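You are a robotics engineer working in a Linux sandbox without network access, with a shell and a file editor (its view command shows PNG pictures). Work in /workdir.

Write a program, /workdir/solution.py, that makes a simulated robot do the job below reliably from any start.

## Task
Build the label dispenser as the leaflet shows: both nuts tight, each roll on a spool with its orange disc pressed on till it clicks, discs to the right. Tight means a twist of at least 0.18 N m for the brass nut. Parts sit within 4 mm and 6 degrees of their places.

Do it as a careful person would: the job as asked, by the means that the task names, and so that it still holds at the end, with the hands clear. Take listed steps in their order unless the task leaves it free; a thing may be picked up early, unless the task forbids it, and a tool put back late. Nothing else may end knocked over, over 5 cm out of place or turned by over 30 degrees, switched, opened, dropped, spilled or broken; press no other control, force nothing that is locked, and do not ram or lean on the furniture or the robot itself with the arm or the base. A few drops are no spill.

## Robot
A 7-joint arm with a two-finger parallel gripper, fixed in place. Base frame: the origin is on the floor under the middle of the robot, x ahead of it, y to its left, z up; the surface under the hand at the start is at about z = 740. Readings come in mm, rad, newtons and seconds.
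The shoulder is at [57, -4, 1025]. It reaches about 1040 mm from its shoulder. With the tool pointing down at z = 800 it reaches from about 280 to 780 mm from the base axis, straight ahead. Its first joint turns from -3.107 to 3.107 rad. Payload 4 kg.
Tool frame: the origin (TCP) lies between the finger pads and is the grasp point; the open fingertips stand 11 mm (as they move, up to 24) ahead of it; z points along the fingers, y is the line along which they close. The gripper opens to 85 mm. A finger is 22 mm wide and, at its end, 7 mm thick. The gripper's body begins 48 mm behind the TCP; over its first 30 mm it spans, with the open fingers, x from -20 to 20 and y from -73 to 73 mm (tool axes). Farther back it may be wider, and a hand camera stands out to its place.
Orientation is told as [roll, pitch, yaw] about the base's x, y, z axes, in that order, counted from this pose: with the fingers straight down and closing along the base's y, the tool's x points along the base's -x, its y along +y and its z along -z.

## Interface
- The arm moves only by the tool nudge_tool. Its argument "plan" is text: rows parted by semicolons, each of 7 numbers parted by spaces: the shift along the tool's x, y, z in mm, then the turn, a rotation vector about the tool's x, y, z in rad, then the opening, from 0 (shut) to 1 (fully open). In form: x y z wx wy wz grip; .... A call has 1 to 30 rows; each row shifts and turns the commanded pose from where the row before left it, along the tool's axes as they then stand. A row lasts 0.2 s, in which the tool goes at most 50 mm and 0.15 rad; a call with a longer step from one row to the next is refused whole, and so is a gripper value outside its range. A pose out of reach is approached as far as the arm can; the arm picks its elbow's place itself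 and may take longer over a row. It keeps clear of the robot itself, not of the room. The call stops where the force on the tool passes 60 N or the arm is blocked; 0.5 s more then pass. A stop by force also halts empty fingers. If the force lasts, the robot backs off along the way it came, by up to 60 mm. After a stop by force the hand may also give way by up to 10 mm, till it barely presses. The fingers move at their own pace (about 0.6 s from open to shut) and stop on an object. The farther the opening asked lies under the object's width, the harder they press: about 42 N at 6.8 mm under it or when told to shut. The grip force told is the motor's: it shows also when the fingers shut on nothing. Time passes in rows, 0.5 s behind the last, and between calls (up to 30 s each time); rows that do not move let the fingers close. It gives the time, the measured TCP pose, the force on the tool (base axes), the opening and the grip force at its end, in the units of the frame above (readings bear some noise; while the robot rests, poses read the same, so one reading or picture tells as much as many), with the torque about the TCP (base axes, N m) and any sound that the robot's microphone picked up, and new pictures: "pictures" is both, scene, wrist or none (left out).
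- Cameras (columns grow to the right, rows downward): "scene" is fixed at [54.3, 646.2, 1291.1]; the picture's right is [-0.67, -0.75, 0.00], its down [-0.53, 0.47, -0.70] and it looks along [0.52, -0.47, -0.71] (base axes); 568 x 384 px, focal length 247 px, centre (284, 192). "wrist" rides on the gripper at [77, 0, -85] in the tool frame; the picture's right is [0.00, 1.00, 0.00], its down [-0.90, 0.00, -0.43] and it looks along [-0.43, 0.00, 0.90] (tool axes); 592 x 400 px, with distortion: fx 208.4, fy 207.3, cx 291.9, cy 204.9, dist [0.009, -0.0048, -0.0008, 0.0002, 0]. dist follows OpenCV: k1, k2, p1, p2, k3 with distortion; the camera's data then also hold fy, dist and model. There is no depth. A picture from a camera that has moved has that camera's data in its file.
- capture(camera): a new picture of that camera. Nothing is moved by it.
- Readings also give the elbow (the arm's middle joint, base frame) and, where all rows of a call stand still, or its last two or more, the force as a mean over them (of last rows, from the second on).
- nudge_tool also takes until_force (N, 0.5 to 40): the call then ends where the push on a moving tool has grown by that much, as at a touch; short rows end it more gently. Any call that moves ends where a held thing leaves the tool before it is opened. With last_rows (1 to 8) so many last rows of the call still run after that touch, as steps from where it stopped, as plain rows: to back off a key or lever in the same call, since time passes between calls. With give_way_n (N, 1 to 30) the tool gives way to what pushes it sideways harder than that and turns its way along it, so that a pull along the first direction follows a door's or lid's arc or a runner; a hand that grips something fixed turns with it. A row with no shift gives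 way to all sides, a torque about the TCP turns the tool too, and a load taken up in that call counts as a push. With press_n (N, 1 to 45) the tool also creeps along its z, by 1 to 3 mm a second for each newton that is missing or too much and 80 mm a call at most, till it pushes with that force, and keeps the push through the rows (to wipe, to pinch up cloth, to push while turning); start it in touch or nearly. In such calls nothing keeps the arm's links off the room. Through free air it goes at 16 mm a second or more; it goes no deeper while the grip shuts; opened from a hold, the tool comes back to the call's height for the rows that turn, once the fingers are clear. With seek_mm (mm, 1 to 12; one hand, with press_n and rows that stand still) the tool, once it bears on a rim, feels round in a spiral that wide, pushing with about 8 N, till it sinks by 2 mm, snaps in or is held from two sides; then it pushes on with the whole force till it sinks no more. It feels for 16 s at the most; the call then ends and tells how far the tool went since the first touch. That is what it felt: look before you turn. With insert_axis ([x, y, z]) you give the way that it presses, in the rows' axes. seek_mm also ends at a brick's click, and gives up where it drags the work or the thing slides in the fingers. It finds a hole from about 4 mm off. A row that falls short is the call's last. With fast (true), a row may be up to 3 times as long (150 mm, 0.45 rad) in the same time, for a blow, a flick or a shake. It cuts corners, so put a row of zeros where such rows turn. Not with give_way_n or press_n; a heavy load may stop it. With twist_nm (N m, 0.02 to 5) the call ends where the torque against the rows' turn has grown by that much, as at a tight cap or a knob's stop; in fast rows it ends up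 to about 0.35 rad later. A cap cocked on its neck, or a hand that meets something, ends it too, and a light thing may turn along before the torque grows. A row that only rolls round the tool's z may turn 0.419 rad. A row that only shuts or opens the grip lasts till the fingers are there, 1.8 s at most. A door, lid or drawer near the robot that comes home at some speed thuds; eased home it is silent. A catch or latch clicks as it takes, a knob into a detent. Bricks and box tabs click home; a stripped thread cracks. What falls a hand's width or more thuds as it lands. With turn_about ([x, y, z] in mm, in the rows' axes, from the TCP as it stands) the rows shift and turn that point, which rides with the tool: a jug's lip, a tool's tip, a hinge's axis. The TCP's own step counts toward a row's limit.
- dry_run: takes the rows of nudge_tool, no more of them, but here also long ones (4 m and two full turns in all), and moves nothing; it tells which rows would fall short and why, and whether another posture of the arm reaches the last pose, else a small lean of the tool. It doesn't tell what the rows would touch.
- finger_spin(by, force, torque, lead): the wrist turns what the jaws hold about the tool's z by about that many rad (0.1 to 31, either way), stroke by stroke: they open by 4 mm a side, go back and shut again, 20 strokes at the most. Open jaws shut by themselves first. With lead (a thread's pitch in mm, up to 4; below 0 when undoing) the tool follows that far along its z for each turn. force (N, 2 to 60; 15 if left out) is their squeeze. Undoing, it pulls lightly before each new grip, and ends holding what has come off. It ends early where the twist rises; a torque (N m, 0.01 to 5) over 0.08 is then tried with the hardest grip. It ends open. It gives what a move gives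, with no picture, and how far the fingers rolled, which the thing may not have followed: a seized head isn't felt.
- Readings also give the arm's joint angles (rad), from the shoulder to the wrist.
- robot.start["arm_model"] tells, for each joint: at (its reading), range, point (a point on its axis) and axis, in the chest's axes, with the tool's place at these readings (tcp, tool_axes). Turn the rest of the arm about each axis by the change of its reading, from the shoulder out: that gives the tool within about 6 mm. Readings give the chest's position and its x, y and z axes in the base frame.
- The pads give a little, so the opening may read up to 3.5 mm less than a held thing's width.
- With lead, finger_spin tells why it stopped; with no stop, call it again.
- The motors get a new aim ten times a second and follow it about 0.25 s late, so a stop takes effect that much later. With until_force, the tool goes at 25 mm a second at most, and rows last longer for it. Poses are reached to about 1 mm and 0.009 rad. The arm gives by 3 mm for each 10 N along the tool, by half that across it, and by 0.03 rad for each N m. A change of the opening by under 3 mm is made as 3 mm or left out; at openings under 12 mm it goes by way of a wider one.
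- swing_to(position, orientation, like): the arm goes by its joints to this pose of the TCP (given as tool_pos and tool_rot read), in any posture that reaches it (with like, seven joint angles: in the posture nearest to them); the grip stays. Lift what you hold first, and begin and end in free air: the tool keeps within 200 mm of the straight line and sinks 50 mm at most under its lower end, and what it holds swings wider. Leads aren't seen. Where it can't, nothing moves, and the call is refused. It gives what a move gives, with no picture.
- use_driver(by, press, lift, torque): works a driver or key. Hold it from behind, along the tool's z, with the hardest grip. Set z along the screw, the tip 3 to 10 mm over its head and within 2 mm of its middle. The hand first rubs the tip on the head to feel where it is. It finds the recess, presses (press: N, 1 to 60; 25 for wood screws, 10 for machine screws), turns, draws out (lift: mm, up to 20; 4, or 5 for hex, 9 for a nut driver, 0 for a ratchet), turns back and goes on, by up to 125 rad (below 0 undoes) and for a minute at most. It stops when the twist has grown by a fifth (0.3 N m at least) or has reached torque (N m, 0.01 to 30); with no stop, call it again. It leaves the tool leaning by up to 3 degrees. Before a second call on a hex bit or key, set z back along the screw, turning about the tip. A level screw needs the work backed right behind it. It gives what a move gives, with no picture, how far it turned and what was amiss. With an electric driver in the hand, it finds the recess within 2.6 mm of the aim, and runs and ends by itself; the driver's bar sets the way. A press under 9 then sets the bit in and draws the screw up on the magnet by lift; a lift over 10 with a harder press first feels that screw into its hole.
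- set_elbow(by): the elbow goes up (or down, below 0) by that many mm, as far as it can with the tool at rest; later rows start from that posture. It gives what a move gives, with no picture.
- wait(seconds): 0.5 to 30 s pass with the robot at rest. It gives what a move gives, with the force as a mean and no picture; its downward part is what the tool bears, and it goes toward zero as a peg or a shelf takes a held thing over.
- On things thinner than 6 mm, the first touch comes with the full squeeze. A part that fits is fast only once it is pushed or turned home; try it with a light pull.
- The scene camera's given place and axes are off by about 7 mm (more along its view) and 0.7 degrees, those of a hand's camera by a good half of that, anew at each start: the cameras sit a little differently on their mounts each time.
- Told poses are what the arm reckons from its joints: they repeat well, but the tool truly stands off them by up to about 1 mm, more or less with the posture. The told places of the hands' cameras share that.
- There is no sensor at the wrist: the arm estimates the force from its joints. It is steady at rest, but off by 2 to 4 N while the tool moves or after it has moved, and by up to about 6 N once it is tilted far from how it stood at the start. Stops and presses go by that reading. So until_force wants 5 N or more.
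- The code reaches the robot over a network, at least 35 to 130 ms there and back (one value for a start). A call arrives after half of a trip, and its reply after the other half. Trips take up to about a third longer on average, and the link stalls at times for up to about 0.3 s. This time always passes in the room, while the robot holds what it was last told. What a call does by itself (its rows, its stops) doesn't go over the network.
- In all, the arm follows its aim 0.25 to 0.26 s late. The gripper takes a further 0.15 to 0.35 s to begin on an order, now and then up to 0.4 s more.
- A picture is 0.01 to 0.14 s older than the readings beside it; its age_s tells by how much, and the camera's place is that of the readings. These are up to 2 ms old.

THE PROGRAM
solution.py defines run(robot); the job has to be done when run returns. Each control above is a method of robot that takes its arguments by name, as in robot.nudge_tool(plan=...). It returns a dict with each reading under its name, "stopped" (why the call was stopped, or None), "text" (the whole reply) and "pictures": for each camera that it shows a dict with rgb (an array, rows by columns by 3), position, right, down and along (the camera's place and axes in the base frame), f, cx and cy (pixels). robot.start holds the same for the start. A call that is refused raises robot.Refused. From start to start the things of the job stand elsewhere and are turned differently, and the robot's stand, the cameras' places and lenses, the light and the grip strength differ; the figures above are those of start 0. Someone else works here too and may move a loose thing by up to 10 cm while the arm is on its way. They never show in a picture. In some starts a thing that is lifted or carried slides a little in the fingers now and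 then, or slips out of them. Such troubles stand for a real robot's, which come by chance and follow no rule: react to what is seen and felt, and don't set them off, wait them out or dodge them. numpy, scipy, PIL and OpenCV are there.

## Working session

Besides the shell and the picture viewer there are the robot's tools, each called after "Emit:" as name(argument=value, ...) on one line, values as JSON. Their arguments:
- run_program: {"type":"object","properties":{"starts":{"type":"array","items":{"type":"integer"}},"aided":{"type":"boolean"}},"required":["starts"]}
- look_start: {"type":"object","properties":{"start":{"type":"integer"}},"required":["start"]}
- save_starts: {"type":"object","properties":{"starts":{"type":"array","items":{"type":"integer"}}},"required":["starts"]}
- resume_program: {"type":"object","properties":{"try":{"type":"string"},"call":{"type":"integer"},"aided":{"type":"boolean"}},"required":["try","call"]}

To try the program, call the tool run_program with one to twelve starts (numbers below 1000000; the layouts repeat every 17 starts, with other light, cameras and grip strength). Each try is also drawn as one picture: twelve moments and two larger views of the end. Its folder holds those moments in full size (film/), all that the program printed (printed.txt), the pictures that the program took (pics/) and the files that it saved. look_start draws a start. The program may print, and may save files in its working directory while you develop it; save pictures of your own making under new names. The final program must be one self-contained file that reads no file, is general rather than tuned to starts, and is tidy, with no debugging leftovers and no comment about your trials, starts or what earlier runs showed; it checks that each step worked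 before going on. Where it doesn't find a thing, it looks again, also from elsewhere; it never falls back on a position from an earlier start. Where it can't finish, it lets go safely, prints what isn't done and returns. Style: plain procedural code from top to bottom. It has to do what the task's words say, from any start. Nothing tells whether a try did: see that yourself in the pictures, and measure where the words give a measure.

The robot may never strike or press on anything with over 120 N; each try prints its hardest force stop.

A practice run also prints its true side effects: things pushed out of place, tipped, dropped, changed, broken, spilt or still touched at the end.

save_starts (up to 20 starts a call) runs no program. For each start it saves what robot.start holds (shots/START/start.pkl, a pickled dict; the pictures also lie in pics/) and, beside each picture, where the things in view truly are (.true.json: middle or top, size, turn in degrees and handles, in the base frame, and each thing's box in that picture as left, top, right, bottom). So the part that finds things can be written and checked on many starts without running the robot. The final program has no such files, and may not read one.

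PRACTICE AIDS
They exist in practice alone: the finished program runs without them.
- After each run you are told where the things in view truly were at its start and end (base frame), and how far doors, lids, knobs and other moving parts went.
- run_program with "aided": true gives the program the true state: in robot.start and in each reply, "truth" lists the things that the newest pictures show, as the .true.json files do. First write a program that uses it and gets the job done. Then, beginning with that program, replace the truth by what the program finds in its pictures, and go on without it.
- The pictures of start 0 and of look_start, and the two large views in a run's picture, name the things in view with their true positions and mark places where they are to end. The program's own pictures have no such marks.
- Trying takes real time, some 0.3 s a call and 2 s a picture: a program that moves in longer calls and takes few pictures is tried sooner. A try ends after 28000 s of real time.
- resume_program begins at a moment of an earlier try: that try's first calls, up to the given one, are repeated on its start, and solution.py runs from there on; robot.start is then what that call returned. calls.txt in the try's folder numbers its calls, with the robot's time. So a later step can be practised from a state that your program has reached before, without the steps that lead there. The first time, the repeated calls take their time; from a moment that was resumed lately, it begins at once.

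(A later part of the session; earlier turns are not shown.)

```bash
cd /workdir && cat src/y_start.py src/z_run.py dev_tail.py mk.sh ed.py lg.sh dev.py sh.py t22.py
```

```text
# ---------------------------------------------------------------- looking round

# Places to look from, in the base's frame: x, y, height, and the camera's turn from the back.
STATIONS = ((0, -20, 220, 0), (-270, 20, 200, 0), (-240, -200, 170, 0), (0, -180, 170, 0),
            (-40, 0, 140, 1.5), (40, 0, 140, -1.5), (290, 50, 220, 0), (290, -130, 220, 0))
MORE_STATIONS = ((-300, 100, 230, 0), (-370, -90, 200, 0.8), (-120, -280, 170, 0), (150, -260, 170, 0),
                 (380, -200, 240, -0.8), (380, 40, 260, -0.5), (-150, -90, 150, 0.6), (170, -70, 160, -0.6))


def look_from(B, stations):
    views = []
    for x, y, height, turn in stations:
        place = apply(B, (x, y, 0))
        if norm((place - S["shoulder"])[:2]) > NEAREST - 40:
            views.append(look_over(place, height, heading(B[:3, 1]) + turn))
    return views


def find_parts(views):
    """Finds the parts that are not known yet, looking from elsewhere too if the views do not show them all."""
    take_stock(views)
    for station in MORE_STATIONS:
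        if missing():
            log('missing', missing())
            new = look_from(S["base"]["T"], [station])
            take_stock(new)
    if missing():
        raise Unfinished("not found: " + ", ".join(missing()))
    note_seated_spools()
    map_ground()


def survey():
    """Finds the base, sets up the hand's camera on it, and takes stock of the parts around it."""
    B = base_in(make_view(S["robot"].start["pictures"]["scene"]), (400, 100), 800)
    views = look_from(B, STATIONS)
    B = base_in(views[0], B[:3, 3], 80)
    S["base"] = add_part("base", calibrate(views, pose((*B[:2, 3], TABLE), heading(B[:3, 0]) * Z)))
    log('mount', S['mount'][:3, 3], np.degrees(turn_of(S['mount'])), 'base', xyz(S['base']['T']))
    find_parts(views)


def survey_again():
    """Checks the loose parts against new pictures and seeks those that have gone from their places."""
    views = look_from(S["base"]["T"], STATIONS)
    for part in list(S["parts"]):
        if part["on"] is None and part["kind"] not in ("base", "holder", "rack"):
            near = [view for view in views if sees(view, part["T"][:3, 3])]
            part["T"], score = judge(near, part["kind"], part["T"], around(part["T"][:3, 3], part))
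            if score < least_score(part["kind"]):
                log('gone', part['kind'], round(score, 2))
                forget(part)
    find_parts(views)


# ---------------------------------------------------------------- when a step goes wrong

def put_back():
    """Sets the held part down where it was taken from."""
    part = S["held"]
    T = within_reach(part["home"] @ inv(S["in hand"]), part["home"][:3, 3])
    travel(shifted(T, 20 * Z))
    lower(T, 8.0)
    let_go()


def free_hand():
    """Lets go of whatever is in the fingers and lifts them clear."""
    if S["held"]:
        try:
            put_back()
        except Trouble as trouble:
            print(trouble)
    set_fingers(S["width"] + 8)
    S["held"] = None
    nudge(glide(S["aim"], overhead(S["aim"]), 25.0))


def attempt(step, *details):
    """Does a step; if it goes wrong, frees the hand, looks round again and tries anew."""
    for _ in range(5):
        try:
            return step(*details)
        except Trouble as trouble:
            print(f"Trying again: {trouble}.")
            log('TROUBLE', trouble)
            free_hand()
            survey_again()
    raise Unfinished("it went wrong five times")


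# ---------------------------------------------------------------- the job

def begin(robot):
    S.update(robot=robot, mount=np.eye(4), opening=OPEN, held=None, clicked=False, parts=[], wanted=dict(WANTED))
    note(robot.start)
    joints = robot.start["arm_model"]["point"]
    S["shoulder"] = np.array(robot.start["chest position"]) + (*joints[0][:2], joints[1][2])
    S["eye"] = inv(S["tool"]) @ told_pose(robot.start["pictures"]["wrist"])


def fit_plates():
    for x in SLOTS[::-1]:
        attempt(fit_part, "plate", S["base"], pose((x, 0, SLOT_FLOOR)), 10, 2.5)


def fit_bar():
    attempt(fit_part, "bar", S["base"], pose((0, STUD_Y, BAR_SEAT)), 23, 7)


def fit_nuts():
    """The first nut stops short of the bar, which would tip up at its other end; then both are tightened in turn."""
    first = attempt(fit_part, "nut", S["base"], pose((-STUD_X, STUD_Y, NUT_START)), 4, 2.2)
    attempt(run_down, first)
    second = attempt(fit_part, "nut", S["base"], pose((STUD_X, STUD_Y, NUT_START)), 4, 2.2)
    for nut in (second, first, second):
        attempt(tighten, nut)


def fit_rods():
    for kind, y in (("rubber rod", RUBBER_NOTCH), ("steel rod", STEEL_NOTCH)):
        attempt(fit_part, kind, S["base"], pose((0, y, 34.7)), 14, 7)


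def fit_roll(colour, x):
    load_spool(colour)
    attempt(fit_part, "unit", S["base"], pose((x - 32.5, PIN_NOTCH, 54), np.pi / 2 * Y), 16, 8)


def run(robot):
    begin(robot)
    steps = [("finding the parts", survey), ("the side plates", fit_plates), ("the locking bar", fit_bar),
             ("the nuts", fit_nuts), ("the rods", fit_rods), ("the red roll", fit_roll, "red", -69),
             ("the yellow roll", fit_roll, "yellow", 0), ("the blue roll", fit_roll, "blue", 69)]
    try:
        while steps:
            steps[0][1](*steps[0][2:])
            log('DONE', steps[0][0])
            steps.pop(0)
        print("The dispenser is built.")
    except (Trouble, Unfinished, robot.Refused) as reason:
        print(f"Stopped ({reason}). Not done: {', '.join(step[0] for step in steps)}.")
        log('STOPPED', reason)
    free_hand()
    nudge(glide(S["aim"], within_reach(shifted(S["aim"], 60 * Z), S["aim"][:3, 3])), OPEN)


# ---------------------------------------------------------------- development only
import pickle as _pickle, time as _time
np.set_printoptions(suppress=True, precision=2, linewidth=200)
_shots = []
_STD = ['stopped', 'text', 'clock', 'tool_pos', 'tool_rot', 'force', 'wrist_torque', 'gripper_width', 'grasp_force', 'joint angles', 'elbow', 'chest position', 'chest axes', 'pictures', 'truth', 'mean force', "joints allow a turn about the tool's z of"]
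def log(*a):
    with open('log.txt', 'a') as f: print(*a, file=f)
def xyz(T): return np.r_[T[:3, 3], np.degrees(heading(T[:3, 0]))]
class _Spy:
    def __init__(self, robot): self.r = robot; _pickle.dump(robot.start, open('start.pkl', 'wb')); self.start = robot.start; self.Refused = robot.Refused; self.n = 0; self.k = -1
    def __getattr__(self, name):
        def call(**kw):
            import traceback
            where = '>'.join(f.name for f in traceback.extract_stack()[:-1] if f.name in globals() and f.name not in ('run', '_run', 'nudge', 'call'))
            self.n += 1
            try: r = getattr(self.r, name)(**kw)
            except Exception as e:
                log('#%d' % self.n, where, name, 'REFUSED', e); raise
            extra = [l for l in r['text'].split('\n') if l.split(':')[0] not in _STD and 'pics/' not in l and l.strip()]
            if name == 'capture':
                _shots.append(dict(name=where, n=self.n, pic=r['pictures'][kw['camera']], width=S.get('width') if kw['camera'] == 'wrist' else None, truth=r.get('truth'), state=_state()))
                with open('shots.pkl', 'ab') as f: _pickle.dump(_shots.pop(), f)
                self.k += 1
                log('#%d' % self.n, where, 'PIC', self.k)
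            else:
                opts = {k: v for k, v in kw.items() if k != 'plan'}
                rows = kw['plan'].count(';') + 1 if 'plan' in kw else name
                log('#%d' % self.n, where, rows, opts or '', 't%.0f' % r.get('clock', 0), r.get('tool_pos'), 'F', r.get('force'), 'M', r.get('wrist_torque'), 'w', r.get('gripper_width'), r.get('grasp_force'), 'q', np.round(r.get('joint angles', 0), 1), r['stopped'] or '' if not extra else '', ' | '.join(extra))
            return r
        return call
def _state():
    import copy
    return copy.deepcopy({k: v for k, v in S.items() if k not in ('robot', 'reply', 'views')})
_run = run
def run(robot):
    t = _time.time()
    _run(_Spy(robot))
    log('real', round(_time.time() - t), 'cpu', round(_time.process_time()))
def keep(name):
    _pickle.dump(_state(), open(name + '.pkl', 'wb')); log('KEPT', name, 'after call', S['robot'].n)
def restore(robot, path):
    S.update(_pickle.load(open(path, 'rb'))); S['robot'] = robot
    note(robot.start if 'tool_pos' in robot.start else robot.wait(seconds=0.5))
def tr(name):
    t = S['reply'].get('truth') or []
    log('TRUTH', [(x['centre'], x['yaw'], x['tilt']) for x in t if name in x['name']])
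def pic(name=''):
    r = S['robot'].capture(camera='wrist')
    log('TRUTH', [(*[int(c) for c in x['centre']], int(x['yaw']), x['tilt']) for x in r.get('truth') or [] if name in x['name']])
#!/bin/bash
# mk.sh [main-file]: development build
cd /workdir; cat src/[a-y]_*.py ${1:-src/z_run.py} dev_tail.py > solution.py; python -m py_compile solution.py && wc -l solution.py
def sub(f, a, b):
    s = open('/workdir/src/' + f).read(); assert s.count(a) == 1, (f, a, s.count(a)); open('/workdir/src/' + f, 'w').write(s.replace(a, b))
def cut(f, a, b, new):
    """replace from marker a up to (not including) marker b (None: end)"""
    s = open('/workdir/src/' + f).read(); i = s.index(a); j = len(s) if b is None else s.index(b, i); open('/workdir/src/' + f, 'w').write(s[:i] + new + s[j:])
#!/bin/bash
# lg.sh run start [from] [to]: compact log ; no from: only notes
f=$(ls /workdir/runs/$(printf %03d $1)_start$2/log.txt)
if [ -z "$3" ]; then grep -v '^#' $f | grep -v "^[a-z_ ]*: " | cut -c1-${W:-170}; else awk -v a=$3 -v b=${4:-99999} '/^#/{n=substr($1,2)+0} n>=a&&n<=b' $f | sed "s/ *|* *joints allow[^]]*]//g; s/ *|* *mean force: [^]]*]//g; s/ | [a-z 0-9']*\*//g" | sed 's/fit_part>//; s/attempt>//; s/the force on the tool changed by as much as was asked; the commanded pose now lies on the ro[a-z ,]*/TOUCH/g' | cut -c1-${W:-230}; fi
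import glob, pickle, os
for _f in sorted(glob.glob('/workdir/src/[a-y]_*.py')): exec(compile(open(_f).read(), _f, 'exec'))
np.set_printoptions(suppress=True, precision=2, linewidth=170)
def load(run): return pickle.load(open(glob.glob(f'/workdir/runs/{run}*/shots.pkl')[0], 'rb'))
def over(view, model, T, sc=3, crop=None, others=(), gamma=0.7):
    im = cv2.resize((255*(view['rgb'][:, :, ::-1]/255.)**gamma).astype('uint8'), None, fx=sc, fy=sc, interpolation=cv2.INTER_CUBIC)
    e = outline(placed(model, T), camera(view)[:3, 3], others); a = project(view, e[:, :3]); fr = sample(view['free'], a) > 0.9 if len(a) else []
    b = project(view, e[:, :3] + e[:, 3:]*0.3) - a; b /= np.linalg.norm(b, axis=1, keepdims=True) + 1e-9; a = (a + 0.5)*sc - 0.5
    for q, t, f in zip(a, b, fr):
        if abs(q).max() < 5000: cv2.line(im, tuple(np.int32(np.round((q - t*1.5)*16))), tuple(np.int32(np.round((q + t*1.5)*16))), (0, 0, 255) if f else (255, 0, 0), 1, cv2.LINE_AA, 4)
    if crop and len(a):
        w, h = crop if isinstance(crop, tuple) else (crop, crop); half = np.array([w, h])//2
        c = np.clip(np.median(a, 0).astype(int), half, np.array(im.shape[1::-1]) - half); im = im[c[1]-half[1]:c[1]+half[1], c[0]-half[0]:c[0]+half[0]]
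    return im.copy()
def label(im, t): cv2.putText(im, str(t), (3, 14), 0, 0.45, (0, 255, 255), 1); return im
def out(ims, cols, f='/workdir/tmp/a.png'):
    h = max(i.shape[0] for i in ims); w = max(i.shape[1] for i in ims)
    ims = [cv2.copyMakeBorder(i, 0, h-i.shape[0], 0, w-i.shape[1], cv2.BORDER_CONSTANT) for i in ims]
    while len(ims) % cols: ims.append(np.zeros_like(ims[0]))
    cv2.imwrite(f, np.vstack([np.hstack(ims[i:i+cols]) for i in range(0, len(ims), cols)]))
def one(name): return [(name, np.eye(4))]
def at(x, y, z, yaw=0): return pose((x, y, z), np.radians(yaw)*Z)
def xyz(T): return np.r_[T[:3, 3], np.degrees(heading(T[:3, 0]))]
def tune(name, make, P, cases, steps=(0.8, 0.4, 0.2, 0.1), spread=(1, 1, 0, 0, 0, 0)):
    """cases: [views, T, others]"""
    P = dict(P)
    def score(P):
        SHAPES[name] = make(**P); tot = 0; n = 0
        for views, T, others in cases:
            for v in views:
                s = scan(v, one(name), T, 3, others)
                if s: tot += (s['strength']*np.exp(-0.5*(s['offset']/0.6)**2)).max(1).sum(); n += len(s['at'])
        return tot/n
    for st in steps:
        SHAPES[name] = make(**P)
        for c in cases: c[1], q = fit(c[0], one(name), c[1], spread, others=c[2], reach=4)
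        best = score(P)
        for rep in range(2):
            for k in P:
                for d in (st, -st):
                    while True:
                        Q = dict(P); Q[k] = round(Q[k] + d, 2); s = score(Q)
                        if s > best: best, P = s, Q
                        else: break
    SHAPES[name] = make(**P); print(name, round(best, 3), P, [xyz(c[1]) for c in cases]); return P
import json, time
def truth(s): return json.load(open(f'/workdir/shots/{s % 17}/pics/000_scene.true.json'))['things']
def shots(run, start=''):
    f = open(sorted(glob.glob(f'/workdir/runs/{int(run):03d}_start{start if start != "" else "*"}/shots.pkl'))[0], 'rb'); o = []
    while True:
        try: o.append(pickle.load(f))
        except EOFError: return o
def vw(s):
    S['eye'] = s['state'].get('eye', pose((76.6, 0, -84.3), -0.4451 * Y) @ pose(turn=np.pi / 2 * Z))
    return make_view(s['pic'], s['width'])
log = print
def plain(s, sc=1.0, t=''):
    return label(cv2.resize((255*(s['pic']['rgb'][:, :, ::-1]/255.)**0.75).astype('uint8'), None, fx=sc, fy=sc, interpolation=cv2.INTER_AREA if sc < 1 else cv2.INTER_CUBIC), t)
import sys
from dev import *
# sh.py run start scale cols idx...
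sh = shots(sys.argv[1], sys.argv[2]); idx = [int(i) for i in sys.argv[5:]] or range(len(sh))
out([plain(sh[i], float(sys.argv[3]), f"{i} {sh[i]['name'][-40:]}") for i in idx], int(sys.argv[4]))
from dev import *
import sys
for st, kind in ((18, 'nut'), (22, 'plate'), (26, 'plate')):
    sh = shots(17, st)
    k = [i for i, s in enumerate(sh) if s['name'].endswith('pic') and 'travel' in s['name']][0]
    S.update(sh[k]['state']); spot = S['tool'][:3, 3]
    gone = min([p for p in S['parts'] if p['kind'] == kind and 'home' in p and p['on'] is None], key=lambda p: 0); forget(gone)
    views = [v for v in map(vw, sh[k:k+9]) if sees(v, np.r_[spot[:2], TABLE], 200)]
    views.sort(key=lambda v: norm((v['told'][:3, 3] - spot)[:2]))
    t0 = time.time()
    g = best_of([e for v in views[:2] for e in guesses(v, kind, spot, 140, (0, 18, 36, 54))], 12); t1 = time.time()
    r = [(*settle(views[:4], kind, T), s0) for s0, T in g]
    print(st, len(views), 'times', round(t1 - t0), round(time.time() - t1), [(t['centre'], t['yaw'], t['tilt']) for t in sh[k]['truth'] if kind in t['name']])
    for s, T, s0 in r: print('   ', round(s0, 2), round(s, 2), middle_of(kind, T), round(xyz(T)[3]), round(np.degrees(np.arccos(T[2, 2]))))
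```

View /workdir/start0/pics/000_scene.png

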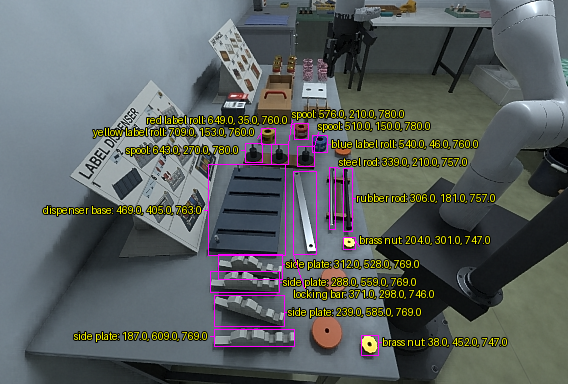

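```bash
cd /workdir && ls runs | tail -12 && ls runs/017_start24 && ./lg.sh 17 24 | head -150 && nproc && free -g
```

```text
015_start17
015_start34
015_start36
015_start53
016_start17
016_start20
016_start21
016_start53
017_start18
017_start22
017_start24
017_start26
calls.txt
film
film.png
log.txt
pics
printed.txt
shots.pkl
solution.py
start.pkl
mount [ -2.36  -0.89 -11.38] [-0.44  0.4   0.07] base [549.52   0.93 740.   -88.11]
found red roll [ 448.13 -326.76  740.      0.  ] 0.83
found yellow roll [ 720.87 -182.23  740.      0.  ] 0.68
found blue roll [ 324.9  -360.29  740.      0.  ] 0.9
found disc [ 340.71 -185.59  740.      0.  ] 0.86
found disc [372.12 217.96 740.     0.  ] 0.85
found disc [387.74 330.88 740.     0.  ] 0.75
found nut [317.56 293.73 740.     0.  ] 0.71
found nut [281.78 233.92 740.     0.  ] 0.65
found spool [ 527.18 -209.51  747.18   -0.  ] 0.57
found spool [ 596.39 -320.71  740.77   -0.04] 0.56
found spool [ 436.92 -213.8   746.82    0.  ] 0.5
found holder [ 527.05 -209.39  740.      2.76] 0.72
found plate [522.9  292.07 740.   -98.89] 0.58
found plate [536.73 200.77 740.   -83.07] 0.56
found plate [523.14 337.88 740.   -89.27] 0.52
found plate [528.74 249.8  740.   -90.11] 0.51
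found bar [402.45  10.03 740.    89.37] 0.76
found rubber rod [286.35  31.53 757.    83.77] 0.61
DONE finding the parts
take plate [536.73 200.77 740.   -83.07] cost 1.7 tilt 10
again plate [ 0.16 -0.41  0.   -0.16] 0.62
close [-0.08  0.04  0.    0.07] 0.61
left -0.3 off 0.3
   in hand plate [ 0.28 -0.05 -0.  ] -0.0 0.78
   in hand plate [0.05 0.   0.26] 0.0 0.74
follow base [ 0.27 -0.07  0.    0.01] 0.71
seated 0.04
follow base [-0.27 -0.19  0.   -0.01] 0.64
confirm plate [ 0.1   0.62 -0.93] 0.74 | [ 0.14  0.46 -1.07] [-0.39 -0.06 -0.32] 0.74
take plate [528.74 249.8  740.   -90.11] cost 2.2 tilt 0
again plate [ 0.59  0.08  0.   -0.03] 0.67
close [-0.21  0.    0.   -0.05] 0.68
left -0.4 off 0.2
   in hand plate [-0.34 -0.21  0.  ] 0.0 0.71
   in hand plate [ 0.29 -0.24  0.43] -1.0 0.69
follow base [ 0.69 -0.17  0.    0.02] 0.61
seated 0.1
follow base [-0.41  0.39  0.    0.06] 0.61
confirm plate [ 0.3   0.05 -0.94] 0.72 | [ 0.21 -0.15 -1.25] [-0.37  0.13  0.02] 0.72
take plate [522.9  292.07 740.   -98.89] cost 2.3 tilt 0
again plate [ 0.88 -0.03  0.   -0.18] 0.69
close [-0.37  0.53  0.    0.03] 0.67
left -0.6 off 0.2
   in hand plate [-0.4  -0.18 -0.  ] -0.0 0.78
   in hand plate [-0.61 -0.21  0.37] -0.2 0.77
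follow base [ 0.01 -0.03  0.   -0.04] 0.66
seated -0.1
follow base [0.12 0.01 0.   0.04] 0.62
confirm plate [ 0.04  0.38 -1.08] 0.68 | [ 0.04  0.17 -1.25] [-0.56 -0.   -0.34] 0.68
take plate [523.14 337.88 740.   -89.27] cost 2.3 tilt 0
again plate [0.53 0.01 0.   0.13] 0.67
close [ 0.05 -0.17  0.   -0.01] 0.68
left 0.3 off 0.2
   in hand plate [-0.54 -0.18  0.  ] 0.0 0.68
   in hand plate [-0.27 -0.22 -0.21] -0.1 0.68
follow base [-0.14 -0.03  0.    0.01] 0.63
seated -0.2
follow base [ 0.33 -0.17  0.    0.04] 0.61
confirm plate [ 0.64  0.49 -0.43] 0.67 | [ 0.64  0.25 -0.74] [-0.49 -0.   -0.12] 0.68
DONE the side plates
take bar [402.45  10.03 740.    89.37] cost 5.2 tilt 20
again bar [ 0.74  0.03  0.   -0.04] 0.94
close [-0.42 -0.38  0.   -0.06] 0.9
left 0.1 off 0.1
   in hand bar [ 0.19 -0.17  0.  ] 0.0 0.9
   in hand bar [ 0.16 -0.17  0.08] 0.1 0.88
follow base [-0.16 -0.1   0.   -0.18] 0.56
seated -0.13
follow base [-0.08  0.59  0.    0.02] 0.53
confirm bar [-0.43  0.17  0.29] 0.9 | [-0.62 -0.4   0.01] [-2.86 -0.28  0.08] 0.93
DONE the locking bar
take nut [281.78 233.92 740.     0.  ] cost 1.1 tilt 0
again nut [ 0.42 -0.01  0.    0.  ] 0.58
close [ 0.05 -0.45  0.    0.  ] 0.6
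left 0.0 off 0.2
   in hand nut [-0.55 -0.2   0.  ] 0.0 0.67
   in hand nut [-0.82 -0.17  0.43] 0.2 0.61
follow base [ 0.03 -1.14  0.    0.04] 0.52
seated -0.7
follow base [0.3  0.5  0.   0.01] 0.56
confirm nut [-0.29 -0.23  0.51] 0.68 | [ 4.28 -2.76 -6.15] [-4.53 -9.31 -0.6 ] 0.64
follow base [ 0.04 -0.16  0.    0.04] 0.58
stroke -0.24 [-0.6, -0.1, 0.7] 30.0
stroke -0.14 [-4.3, 1.2, 3.2] 29.2
stroke -0.3 [-3.8, -0.4, 1.3] 29.2
stroke -0.24 [-3.8, -1.1, 1.8] 29.6
stroke -0.16 [-8.7, -2.8, 3.6] 30.0
stroke -0.21 [-11.5, -4.7, 3.2] 30.0
stroke -0.26 [-14.0, -5.1, 5.8] 29.2
stroke -0.11 [-12.4, -4.7, 4.0] 30.0
stroke -0.08 [-12.0, -5.3, 3.3] 30.0
stroke -0.29 [-8.1, -4.7, 3.1] 29.2
stroke -0.22 [-4.0, -4.3, 2.4] 29.2
stroke -0.21 [1.8, -3.2, 0.6] 29.6
stroke -0.04 [6.2, 2.5, -0.4] 30.0
stroke -0.24 [7.5, 4.6, -0.2] 28.8
stroke -0.04 [-3.1, 4.8, 2.5] 29.2
stroke -0.1 [-10.9, 0.3, 4.6] 28.8
stroke -0.06 [-10.9, -0.1, 2.4] 29.2
TRUTH [(319, 294, 747, 121, 0), (613, 139, 783, -179, 0)]
take nut [317.56 293.73 740.     0.  ] cost 1.2 tilt 0
again nut [0.35 0.02 0.   0.  ] 0.58
close [-0.04  0.2   0.    0.  ] 0.65
left 0.2 off 0.2
   in hand nut [-0.37 -0.13  0.  ] 0.0 0.7
   in hand nut [-1.35 -0.05  1.3 ] -0.1 0.7
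follow base [ 2.05  0.89  0.   -0.66] 0.63
seated 2.1
follow base [-0.43  0.2   0.    0.01] 0.54
confirm nut [-0.19 -0.79 -0.36] 0.68 | [ 0.06 -1.64 -2.33] [-0.48 -1.61 -2.32] 0.71
follow base [ 0.29  0.12  0.   -0.09] 0.57
stroke -0.2 [-5.6, 0.4, 4.0] 30.0
stroke -0.17 [-8.1, -0.2, 3.5] 29.2
stroke -0.22 [-9.9, -0.6, 5.5] 29.2
stroke -0.01 [-11.6, -1.4, 4.8] 30.0
stroke -0.08 [-12.2, -2.1, 7.4] 28.8
stroke -0.09 [-8.9, -2.8, 7.1] 29.2
stroke -0.17 [-7.4, -2.4, 4.1] 29.6
stroke -0.17 [-6.0, -2.7, 4.7] 30.0
stroke -0.11 [-1.1, -1.6, -0.2] 29.6
stroke -0.1 [5.8, 0.2, 0.4] 29.2
stroke -0.18 [8.2, -0.8, 0.2] 28.8
stroke -0.01 [2.1, -1.0, 0.3] 29.2
stroke -0.15 [-0.3, -2.4, 0.0] 29.6
stroke -0.11 [-3.5, -3.4, 2.2] 29.6
stroke -0.14 [-11.2, -4.8, 7.1] 28.8
stroke -0.33 [-7.2, -5.3, 2.7] 28.8
stroke -0.34 [-3.5, -3.7, 3.3] 29.6
stroke -0.17 [3.5, -2.0, -0.3] 30.0
stroke -0.08 [6.7, -0.8, 0.4] 29.2
stroke 0.01 [2.4, -0.7, 0.5] 29.6
twists 39.0 [-0.23 -0.1  -0.03 -0.19 -0.29 -0.25 -0.16 -0.22]
twists 0 [-0.28 -0.15  0.   -0.15 -0.07 -0.13 -0.16 -0.13]
holding 0.03
stroke 0.01 [-9.6, 2.7, 0.1] 30.0
twists 39.0 [-0.25 -0.19 -0.34 -0.3  -0.28 -0.09 -0.27 -0.19]
twists 0 [-0.1  -0.18 -0.25 -0.23 -0.28 -0.16 -0.2  -0.24]
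holding 0.01
stroke -0.31 [3.7, 11.6, 12.0] 0.0
TROUBLE the nut is not between the fingers
follow base [-0.09 -2.17  0.   -0.25] 0.55
stroke -0.28 [0.3, 2.2, 2.4] 29.6
twists 39.0 [-0.21 -0.25 -0.23 -0.14 -0.12 -0.2  -0.16 -0.24]
twists 0 [-0.09 -0.17 -0.25 -0.06 -0.16 -0.08 -0.2  -0.21]
holding 0.06
stroke -0.06 [-1.0, 1.8, 0.0] 30.0
twists 39.0 [-0.15 -0.17 -0.27 -0.14 -0.18 -0.17 -0.16 -0.26]
twists 0 [ 0.08  0.17 -0.15 -0.01  0.09  0.23  0.17  0.18]
holding 0.34
2
               total        used        free      shared  buff/cache   available
Mem:               3           0           3           0           0           3
Swap:              0           0           0
```

```bash
cd /workdir && ./lg.sh 17 24 | tail -n +151 | grep -v "in hand\|^stroke\|^twists" | cut -c1-150; cat runs/017_start24/printed.txt; tail -3 runs/017_start24/calls.txt
```

```text
TRUTH [(619, -136, 781, 106, 0), (613, 138, 783, -178, 0)]
follow base [-0.05  0.19  0.   -0.01] 0.57
confirm nut [-0.43  0.05  1.55] 0.6 | [ 0.56 -1.45  6.48] [ 0.75 -0.45 -1.67] 0.73
TROUBLE the nut sits askew
follow base [ 0.09 -0.14  0.   -0.04] 0.56
holding 0.34
TRUTH [(618, -136, 781, 98, 0), (613, 138, 783, -178, 0)]
follow base [-0.38 -0.28  0.   -0.17] 0.56
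confirm nut [-0.5   0.15  0.91] 0.67 | [-0.44 -0.33  3.69] [ 2.47  1.69 -1.12] 0.71
follow base [-1.11  0.43  0.    0.13] 0.46
holding 0.3
TRUTH [(618, -136, 781, 98, 0), (614, 138, 781, -168, 0)]
follow base [ 0.51  0.2   0.   -0.23] 0.48
confirm nut [-0.94 -0.71  0.92] 0.55 | [-0.15 -1.09  5.43] [ 4.59 -0.03  1.14] 0.68
TROUBLE the nut sits askew
follow base [ 0.13 -0.06  0.   -0.01] 0.52
holding 0.35
TRUTH [(618, -135, 781, 98, 0), (613, 139, 781, -168, 0)]
follow base [-0.58  0.87  0.    0.19] 0.44
confirm nut [-0.69 -0.72  1.32] 0.64 | [ 0.39 -0.08  2.8 ] [ 4.42 -3.06  0.67] 0.62
follow base [ 0.98 -0.06  0.   -0.09] 0.54
holding 0.36
TRUTH [(618, -135, 781, 98, 0), (613, 139, 781, -168, 0)]
follow base [-0.24  0.06  0.    0.12] 0.57
confirm nut [-0.31 -0.21  2.21] 0.69 | [ 0.32 -0.89  5.84] [2.51 0.12 2.65] 0.69
DONE the nuts
take rubber rod [286.37  31.33 757.    83.74] cost 3.6 tilt 16
again rubber rod [ 0.76 -0.22  0.   -0.01] 0.57
close [-0.43 -0.11  0.   -0.05] 0.62
left 0.5 off 0.2
follow base [-0.64  0.16  0.    0.34] 0.59
seated 0.31
follow base [ 0.28 -0.05  0.   -0.2 ] 0.55
confirm rubber rod [-0.07  0.43  0.05] 0.46 | [-2.68  2.61  6.16] [-0.75 -0.86  0.04] 0.39
take steel rod [329.01  25.93 757.    84.02] cost 3.9 tilt 16
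again steel rod [-0.18 -0.5   0.   -0.13] 0.41
close [ 1.74  0.98  0.   -0.21] 0.43
left 0.2 off 0.3
follow base [-0.33 -0.1   0.    0.16] 0.53
seated 0.23
follow base [ 0.26 -0.08  0.   -0.28] 0.54
confirm steel rod [ 1.28 -0.01 -0.88] 0.53 | [ 4.05  0.2  -1.93] [2.41 2.48 0.31] 0.55
DONE the rods
take spool [ 596.75 -320.61  741.29   -0.07] cost 1.7 tilt 3
again spool [0.11 0.24 0.77 0.04] 0.54
close [ 0.02  0.34 -0.43 -0.01] 0.46
left -0.6 off 0.6
SLID
follow holder [ 0.7   0.08  0.   -0.52] 0.62
seated 5.21
pushed 0.01
follow holder [ 1.08 -0.93  0.    0.19] 0.7
confirm spool [-0.19 -0.18  1.15] 0.71 | [ 0.07 -0.54  1.97] [-0.69 -0.17  2.8 ] 0.7
take red roll [ 448.26 -326.75  740.      0.  ] cost 0.7 tilt 0
again red roll [0.25 0.07 0.   0.  ] 0.75
close [-0.15 -0.05  0.    0.  ] 0.82
left -0.3 off 0.2
follow holder [-0.26  0.12  0.    0.22] 0.68
seated -0.4
follow holder [-0.04 -0.23  0.    0.19] 0.6
confirm red roll [ 0.34 -0.67 -0.09] 0.86 | [ 0.34 -0.66 -0.07] [0.02 0.03 0.35] 0.85
take disc [ 341.02 -185.67  740.      0.  ] cost 2.8 tilt 0
again disc [ 0.19 -0.42  0.    0.  ] 0.74
close [0.07 0.18 0.   0.  ] 0.52
left -0.5 off 0.2
follow holder [0.07 0.36 0.   0.25] 0.66
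seated 0.2
follow holder [-0.11 -0.29  0.   -0.08] 0.52
confirm disc [ 1.58 -1.13  4.17] 0.87 | [ 2.55 -1.44  5.93] [-0.08 -1.82  3.19] 0.85
touch 1.716450246311183
press 30 0.5164502463111376 True
TROUBLE the arm was stopped on its way
touch 0.6164502463111603
follow holder [-0.   -0.47  0.   -0.23] 0.67
confirm disc [ 0.66 -0.87  3.29] 0.84 | [ 1.8  -0.92  6.09] [ 1.67 -2.02  2.3 ] 0.79
take unit [ 438.39 -215.15  747.3     2.79] cost 5.1 tilt 66
again unit [-1.12  0.17  0.    0.  ] 0.51
close [ 0.54 -0.37  0.    0.  ] 0.51
left 0.1 off 0.3
follow base [ 0.97 -0.07  0.    0.36] 0.53
seated -0.03
follow base [ 0.03 -0.04  0.    0.04] 0.5
confirm unit [-0.72 -0.45  0.78] 0.54 | [-0.01 -0.71  2.04] [-0.61 -3.72 -5.23] 0.64
DONE the red roll
take yellow roll [ 720.74 -182.35  740.      0.  ] cost 1.6 tilt 0
again yellow roll [-0.09  0.06  0.    0.  ] 0.68
close [0.47 0.25 0.   0.  ] 0.63
left -0.0 off 0.4
follow holder [-0.22 -0.42  0.   -0.04] 0.66
seated -0.4
follow holder [ 0.16 -0.06  0.    0.08] 0.62
confirm yellow roll [ 0.03 -0.98  0.15] 0.85 | [-0.03 -0.87  0.3 ] [ 0.28  0.31 -0.93] 0.89
take disc [372.08 218.16 740.     0.  ] cost 3.7 tilt 8
again disc [-0.09 -0.58  0.    0.  ] 0.83
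close [0.96 0.14 0.   0.  ] 0.35
left 0.5 off 1.3
SLID
follow holder [-0.15 -0.7   0.    0.17] 0.66
seated 27.22
pushed 4.32
follow holder [-1.39  0.83  0.   -0.45] 0.51
confirm disc [ 0.82 -0.98  3.5 ] 0.88 | [ 0.96 -0.67  4.09] [ 1.58 -0.27  2.75] 0.89
touch 1.9164502463111148
press 30 0.6164502463111603 True
follow holder [ 0.92 -0.64  0.    0.3 ] 0.62
confirm disc [ 1.   -0.44  2.88] 0.82 | [ 2.02 -0.63  5.41] [-0.3  -1.14  2.07] 0.86
take unit [ 527.87 -212.01  747.3     2.85] cost 7.7 tilt 58
again unit [-0.94 -0.45  0.    0.  ] 0.69
close [ 0.03 -0.08  0.    0.  ] 0.49
left -0.2 off 0.4
follow base [ 0.24 -0.3   0.   -0.44] 0.51
seated -0.15
follow base [-0.62  0.53  0.    0.45] 0.59
confirm unit [-0.62  1.02  0.98] 0.54 | [-0.33  1.01  3.16] [-0.04 -3.59 -2.13] 0.68
TROUBLE the unit sits askew
gone unit 0.05
missing ['unit']
missing ['unit']
missing ['unit']
missing ['unit']
missing ['unit']
missing ['unit']
missing ['unit']
missing ['unit']
STOPPED not found: unit
real 1848 cpu 46
Trying again: the nut is not between the fingers.
Trying again: the nut sits askew.
Trying again: the nut sits askew.
Trying again: the arm was stopped on its way.
Trying again: the unit sits askew.
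Stopped (not found: unit). Not done: the yellow roll, the blue roll.
723 1290.1 s nudge_tool
724 1290.8 s nudge_tool
725 1292.7 s nudge_tool
```

View /workdir/runs/017_start24/film.png

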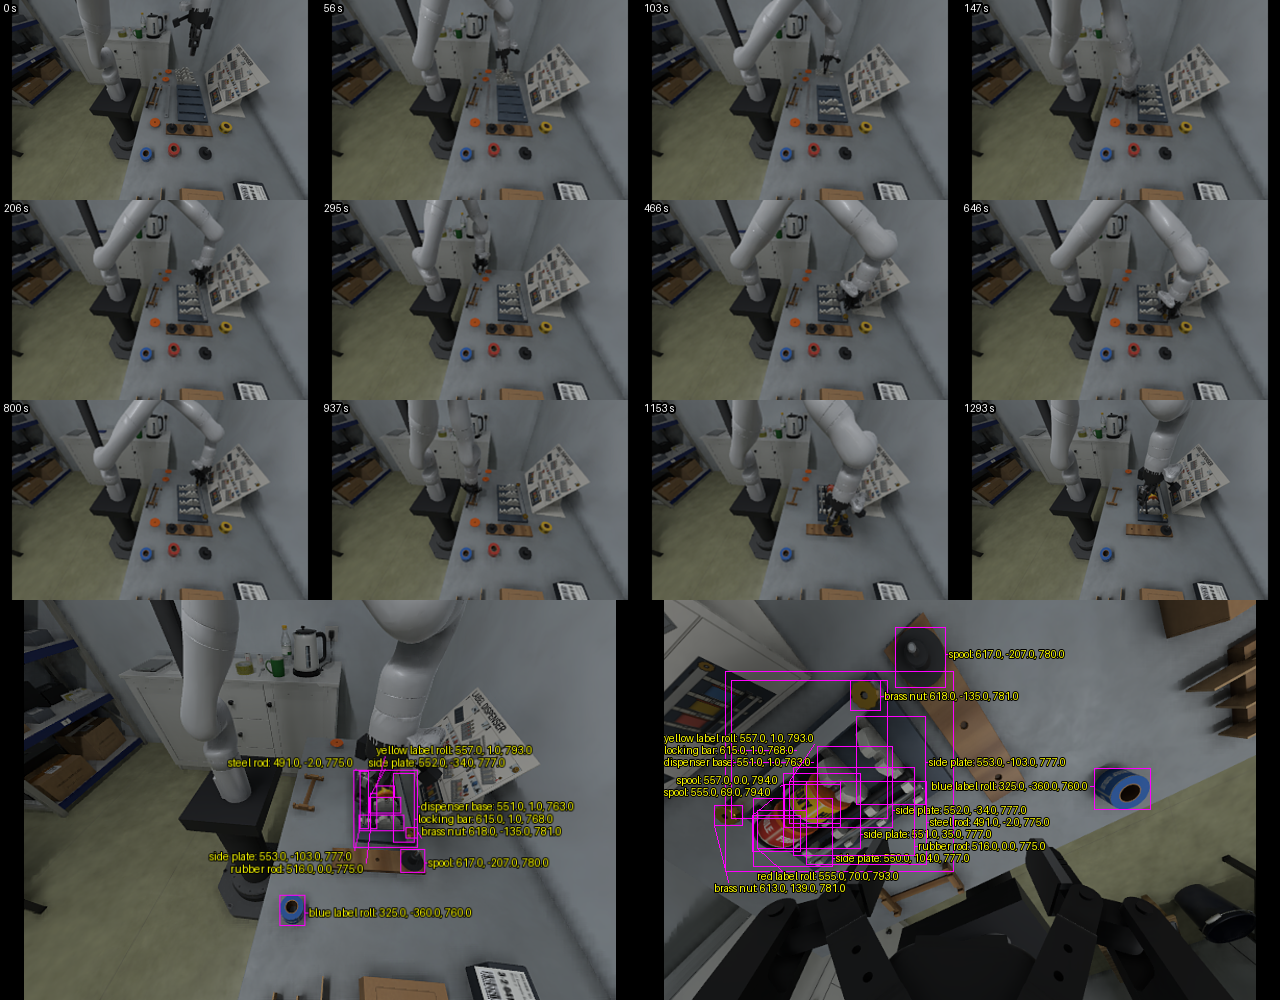

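```bash
cd /workdir && grep -l "slipped" runs/*/printed.txt runs/*/log.txt | sort -u; for f in $(grep -l "slipped" runs/*/log.txt); do echo == $f; grep -B5 -A3 -m1 "DROP\|slipped" $f | sed "s/ *|* *joints allow[^]]*]//g" | cut -c1-260; done
```

```text
runs/017_start18/log.txt
runs/017_start18/printed.txt
runs/017_start22/log.txt
runs/017_start22/printed.txt
runs/017_start26/log.txt
runs/017_start26/printed.txt
== runs/017_start18/log.txt
close [ 0.07 -0.01  0.    0.  ] 0.55
#156 fit_nuts>attempt>fit_part>take>lower 6 {'until_force': 6} t322 [115.9, 476.3, 767.7] F [0.4, -0.5, 2.7] M [0.02, -0.05, -0.08] w 39.7 0.0 q [ 1.2  0.7 -0.2  1.9 -0.1  0.3  1. ]  
left -0.4 off 0.3
#157 fit_nuts>attempt>fit_part>take>set_fingers 1  t323 [116.8, 475.7, 768.1] F [-0.6, -0.3, 2.1] M [0.01, -0.11, -0.12] w 29.9 36.9 q [ 1.2  0.7 -0.2  1.9 -0.1  0.3  1. ]  
#158 fit_nuts>attempt>fit_part>insert>bring>travel 21  t324 [117.4, 475.4, 863.5] F [-0.4, -1.1, -0.1] M [0.19, -0.02, -0.08] w 0.0 26.7 q [ 1.2  0.5 -0.2  1.8 -0.1  0.6  1. ]  stopped in row 6: the held thing left the tool; the commanded pose is now the measu
DROP nut
#159 fit_nuts>attempt>fit_part>insert>bring>travel wait {'seconds': 1.5} t326 [117.3, 475.5, 863.3] F [-1.0, -0.2, 1.2] M [0.04, -0.13, -0.08] w 0.0 26.1 q [ 1.2  0.5 -0.2  1.8 -0.1  0.6  1. ]  
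#160 fit_nuts>attempt>fit_part>insert>bring>travel>pic PIC 36
TRUTH [(146, 513, 747, 140, 180), (469, 513, 783, 19, 0)]
== runs/017_start22/log.txt
close [-0.03  0.34  0.   -0.  ] 0.63
#56 fit_plates>attempt>fit_part>take>lower 8 {'until_force': 6} t103 [296.0, 695.0, 795.5] F [-0.2, 0.6, 3.0] M [-0.01, 0.03, 0.13] w 22.8 0.1 q [ 1.4  1.1  0.2  1.   0.   0.9 -0.6]  
left 0.4 off 0.3
#57 fit_plates>attempt>fit_part>take>set_fingers 1  t105 [296.0, 695.0, 795.6] F [0.1, 0.8, 3.1] M [-0.03, 0.08, 0.13] w 14.0 30.7 q [ 1.4  1.1  0.2  1.   0.   0.8 -0.6]  
#58 fit_plates>attempt>fit_part>insert>bring>travel 14  t108 [493.3, 490.9, 891.7] F [1.4, 1.0, 1.7] M [-0.02, 0.24, 0.07] w 0.0 25.1 q [ 0.9  0.7  0.   1.3 -0.   0.8  0.1]  stopped in row 14: the held thing left the tool; the commanded pose is now the measure
DROP plate
#59 fit_plates>attempt>fit_part>insert>bring>travel wait {'seconds': 1.5} t110 [493.3, 491.0, 891.7] F [0.8, 0.8, 2.0] M [-0.05, 0.16, 0.03] w 0.0 25.6 q [ 0.9  0.7  0.   1.3 -0.   0.8  0.1]  
#60 fit_plates>attempt>fit_part>insert>bring>travel>pic PIC 18
TRUTH [(490, 502, 787, -40, 0), (343, 678, 769, -43, 0), (550, 450, 777, -39, 0), (603, 406, 777, -39, 0)]
== runs/017_start26/log.txt
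close [-0.06 -0.29  0.   -0.02] 0.68
#40 fit_plates>attempt>fit_part>take>lower 8 {'until_force': 6} t81 [565.8, 241.1, 793.3] F [-0.2, -2.0, 1.3] M [0.15, -0.11, -0.02] w 22.3 0.0 q [ 0.4  0.9 -0.1  1.4  0.1  0.9 -0.6]  
left 0.4 off 0.3
#41 fit_plates>attempt>fit_part>take>set_fingers 1  t82 [565.7, 241.0, 793.3] F [-0.2, -2.2, 1.4] M [0.14, -0.1, -0.01] w 13.9 42.2 q [ 0.4  0.9 -0.1  1.4  0.1  0.9 -0.6]  
#42 fit_plates>attempt>fit_part>insert>bring>travel 12  t84 [554.7, 196.2, 889.3] F [-1.1, 0.1, -1.1] M [-0.04, -0.1, -0.01] w 0.0 34.0 q [ 0.3  0.7 -0.1  1.4  0.1  1.  -0.5]  stopped in row 7: the held thing left the tool; the commanded pose is now the measur
DROP plate
#43 fit_plates>attempt>fit_part>insert>bring>travel wait {'seconds': 1.5} t86 [555.0, 196.5, 889.2] F [-1.4, -0.4, -0.6] M [0.02, -0.12, -0.04] w 0.0 34.1 q [ 0.3  0.7 -0.1  1.4  0.1  1.1 -0.5]  
#44 fit_plates>attempt>fit_part>insert>bring>travel>pic PIC 14
TRUTH [(534, 400, 769, -90, 0), (673, 337, 769, -96, 0), (516, -54, 777, -92, 0), (571, 218, 759, -94, 65)]
```

```bash
cd /workdir && grep -c "" runs/01[0-6]*/printed.txt | head -40; grep -n "held thing left" runs/01[0-6]*/log.txt | sed "s/ *|* *joints allow[^]]*]//g" | cut -c1-280 | head -20; cat src/../tmp/src_016/e_motion.py | grep -n "left\|slip" 
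```

```text
runs/010_start17/printed.txt:0
runs/010_start19/printed.txt:0
runs/010_start20/printed.txt:0
runs/010_start21/printed.txt:0
runs/010_start23/printed.txt:0
runs/010_start24/printed.txt:0
runs/010_start25/printed.txt:0
runs/010_start26/printed.txt:0
runs/010_start27/printed.txt:0
runs/010_start29/printed.txt:0
runs/010_start30/printed.txt:0
runs/010_start32/printed.txt:0
runs/011_start17/printed.txt:0
runs/012_start17/printed.txt:0
runs/013_start17/printed.txt:0
runs/014_start17/printed.txt:17
runs/014_start19/printed.txt:20
runs/015_start17/printed.txt:0
runs/015_start34/printed.txt:0
runs/015_start36/printed.txt:0
runs/015_start53/printed.txt:0
runs/016_start17/printed.txt:7
runs/016_start20/printed.txt:6
runs/016_start21/printed.txt:9
runs/016_start53/printed.txt:6
runs/014_start19/log.txt:60:#43 fit_part>bring>travel 16  t85 [327.0, 685.1, 888.2] F [0.6, 0.8, 0.6] M [-0.06, 0.02, -0.01] w 0.0 29.9 q [ 1.2  1.1  0.1  0.6 -0.   1.3 -0.3] stopped in row 5: the held thing left the tool; the commanded pose is now the measured one | stopped in r
runs/015_start17/log.txt:64:#43 job>fit_part>bring>travel 16  t88 [188.2, 607.3, 882.3] F [1.5, 0.5, 0.3] M [-0.01, 0.06, -0.02] w 0.0 27.7 q [ 1.3  0.9 -0.2  1.   0.2  1.2 -0.6]  stopped in row 5: the held thing left the tool; the commanded pose is now the measured one
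runs/016_start17/log.txt:761:#506 fit_roll>load_spool>attempt>press_disc>rise>move 2  t933 [517.1, 147.4, 846.3] F [0.6, 0.1, -1.8] M [0.12, 0.07, -0.06] w 11.6 0.0 q [ 0.5  0.6  0.2  1.8 -0.1  0.7 -0.4]  stopped in row 2: the held thing left the tool; the commanded pose is now t
82:            raise Trouble(f"the {part['kind']} slipped out of the fingers")
151:    """Sinks slowly to T and a little beyond, stopping at a touch. Gives the height left above T."""
```

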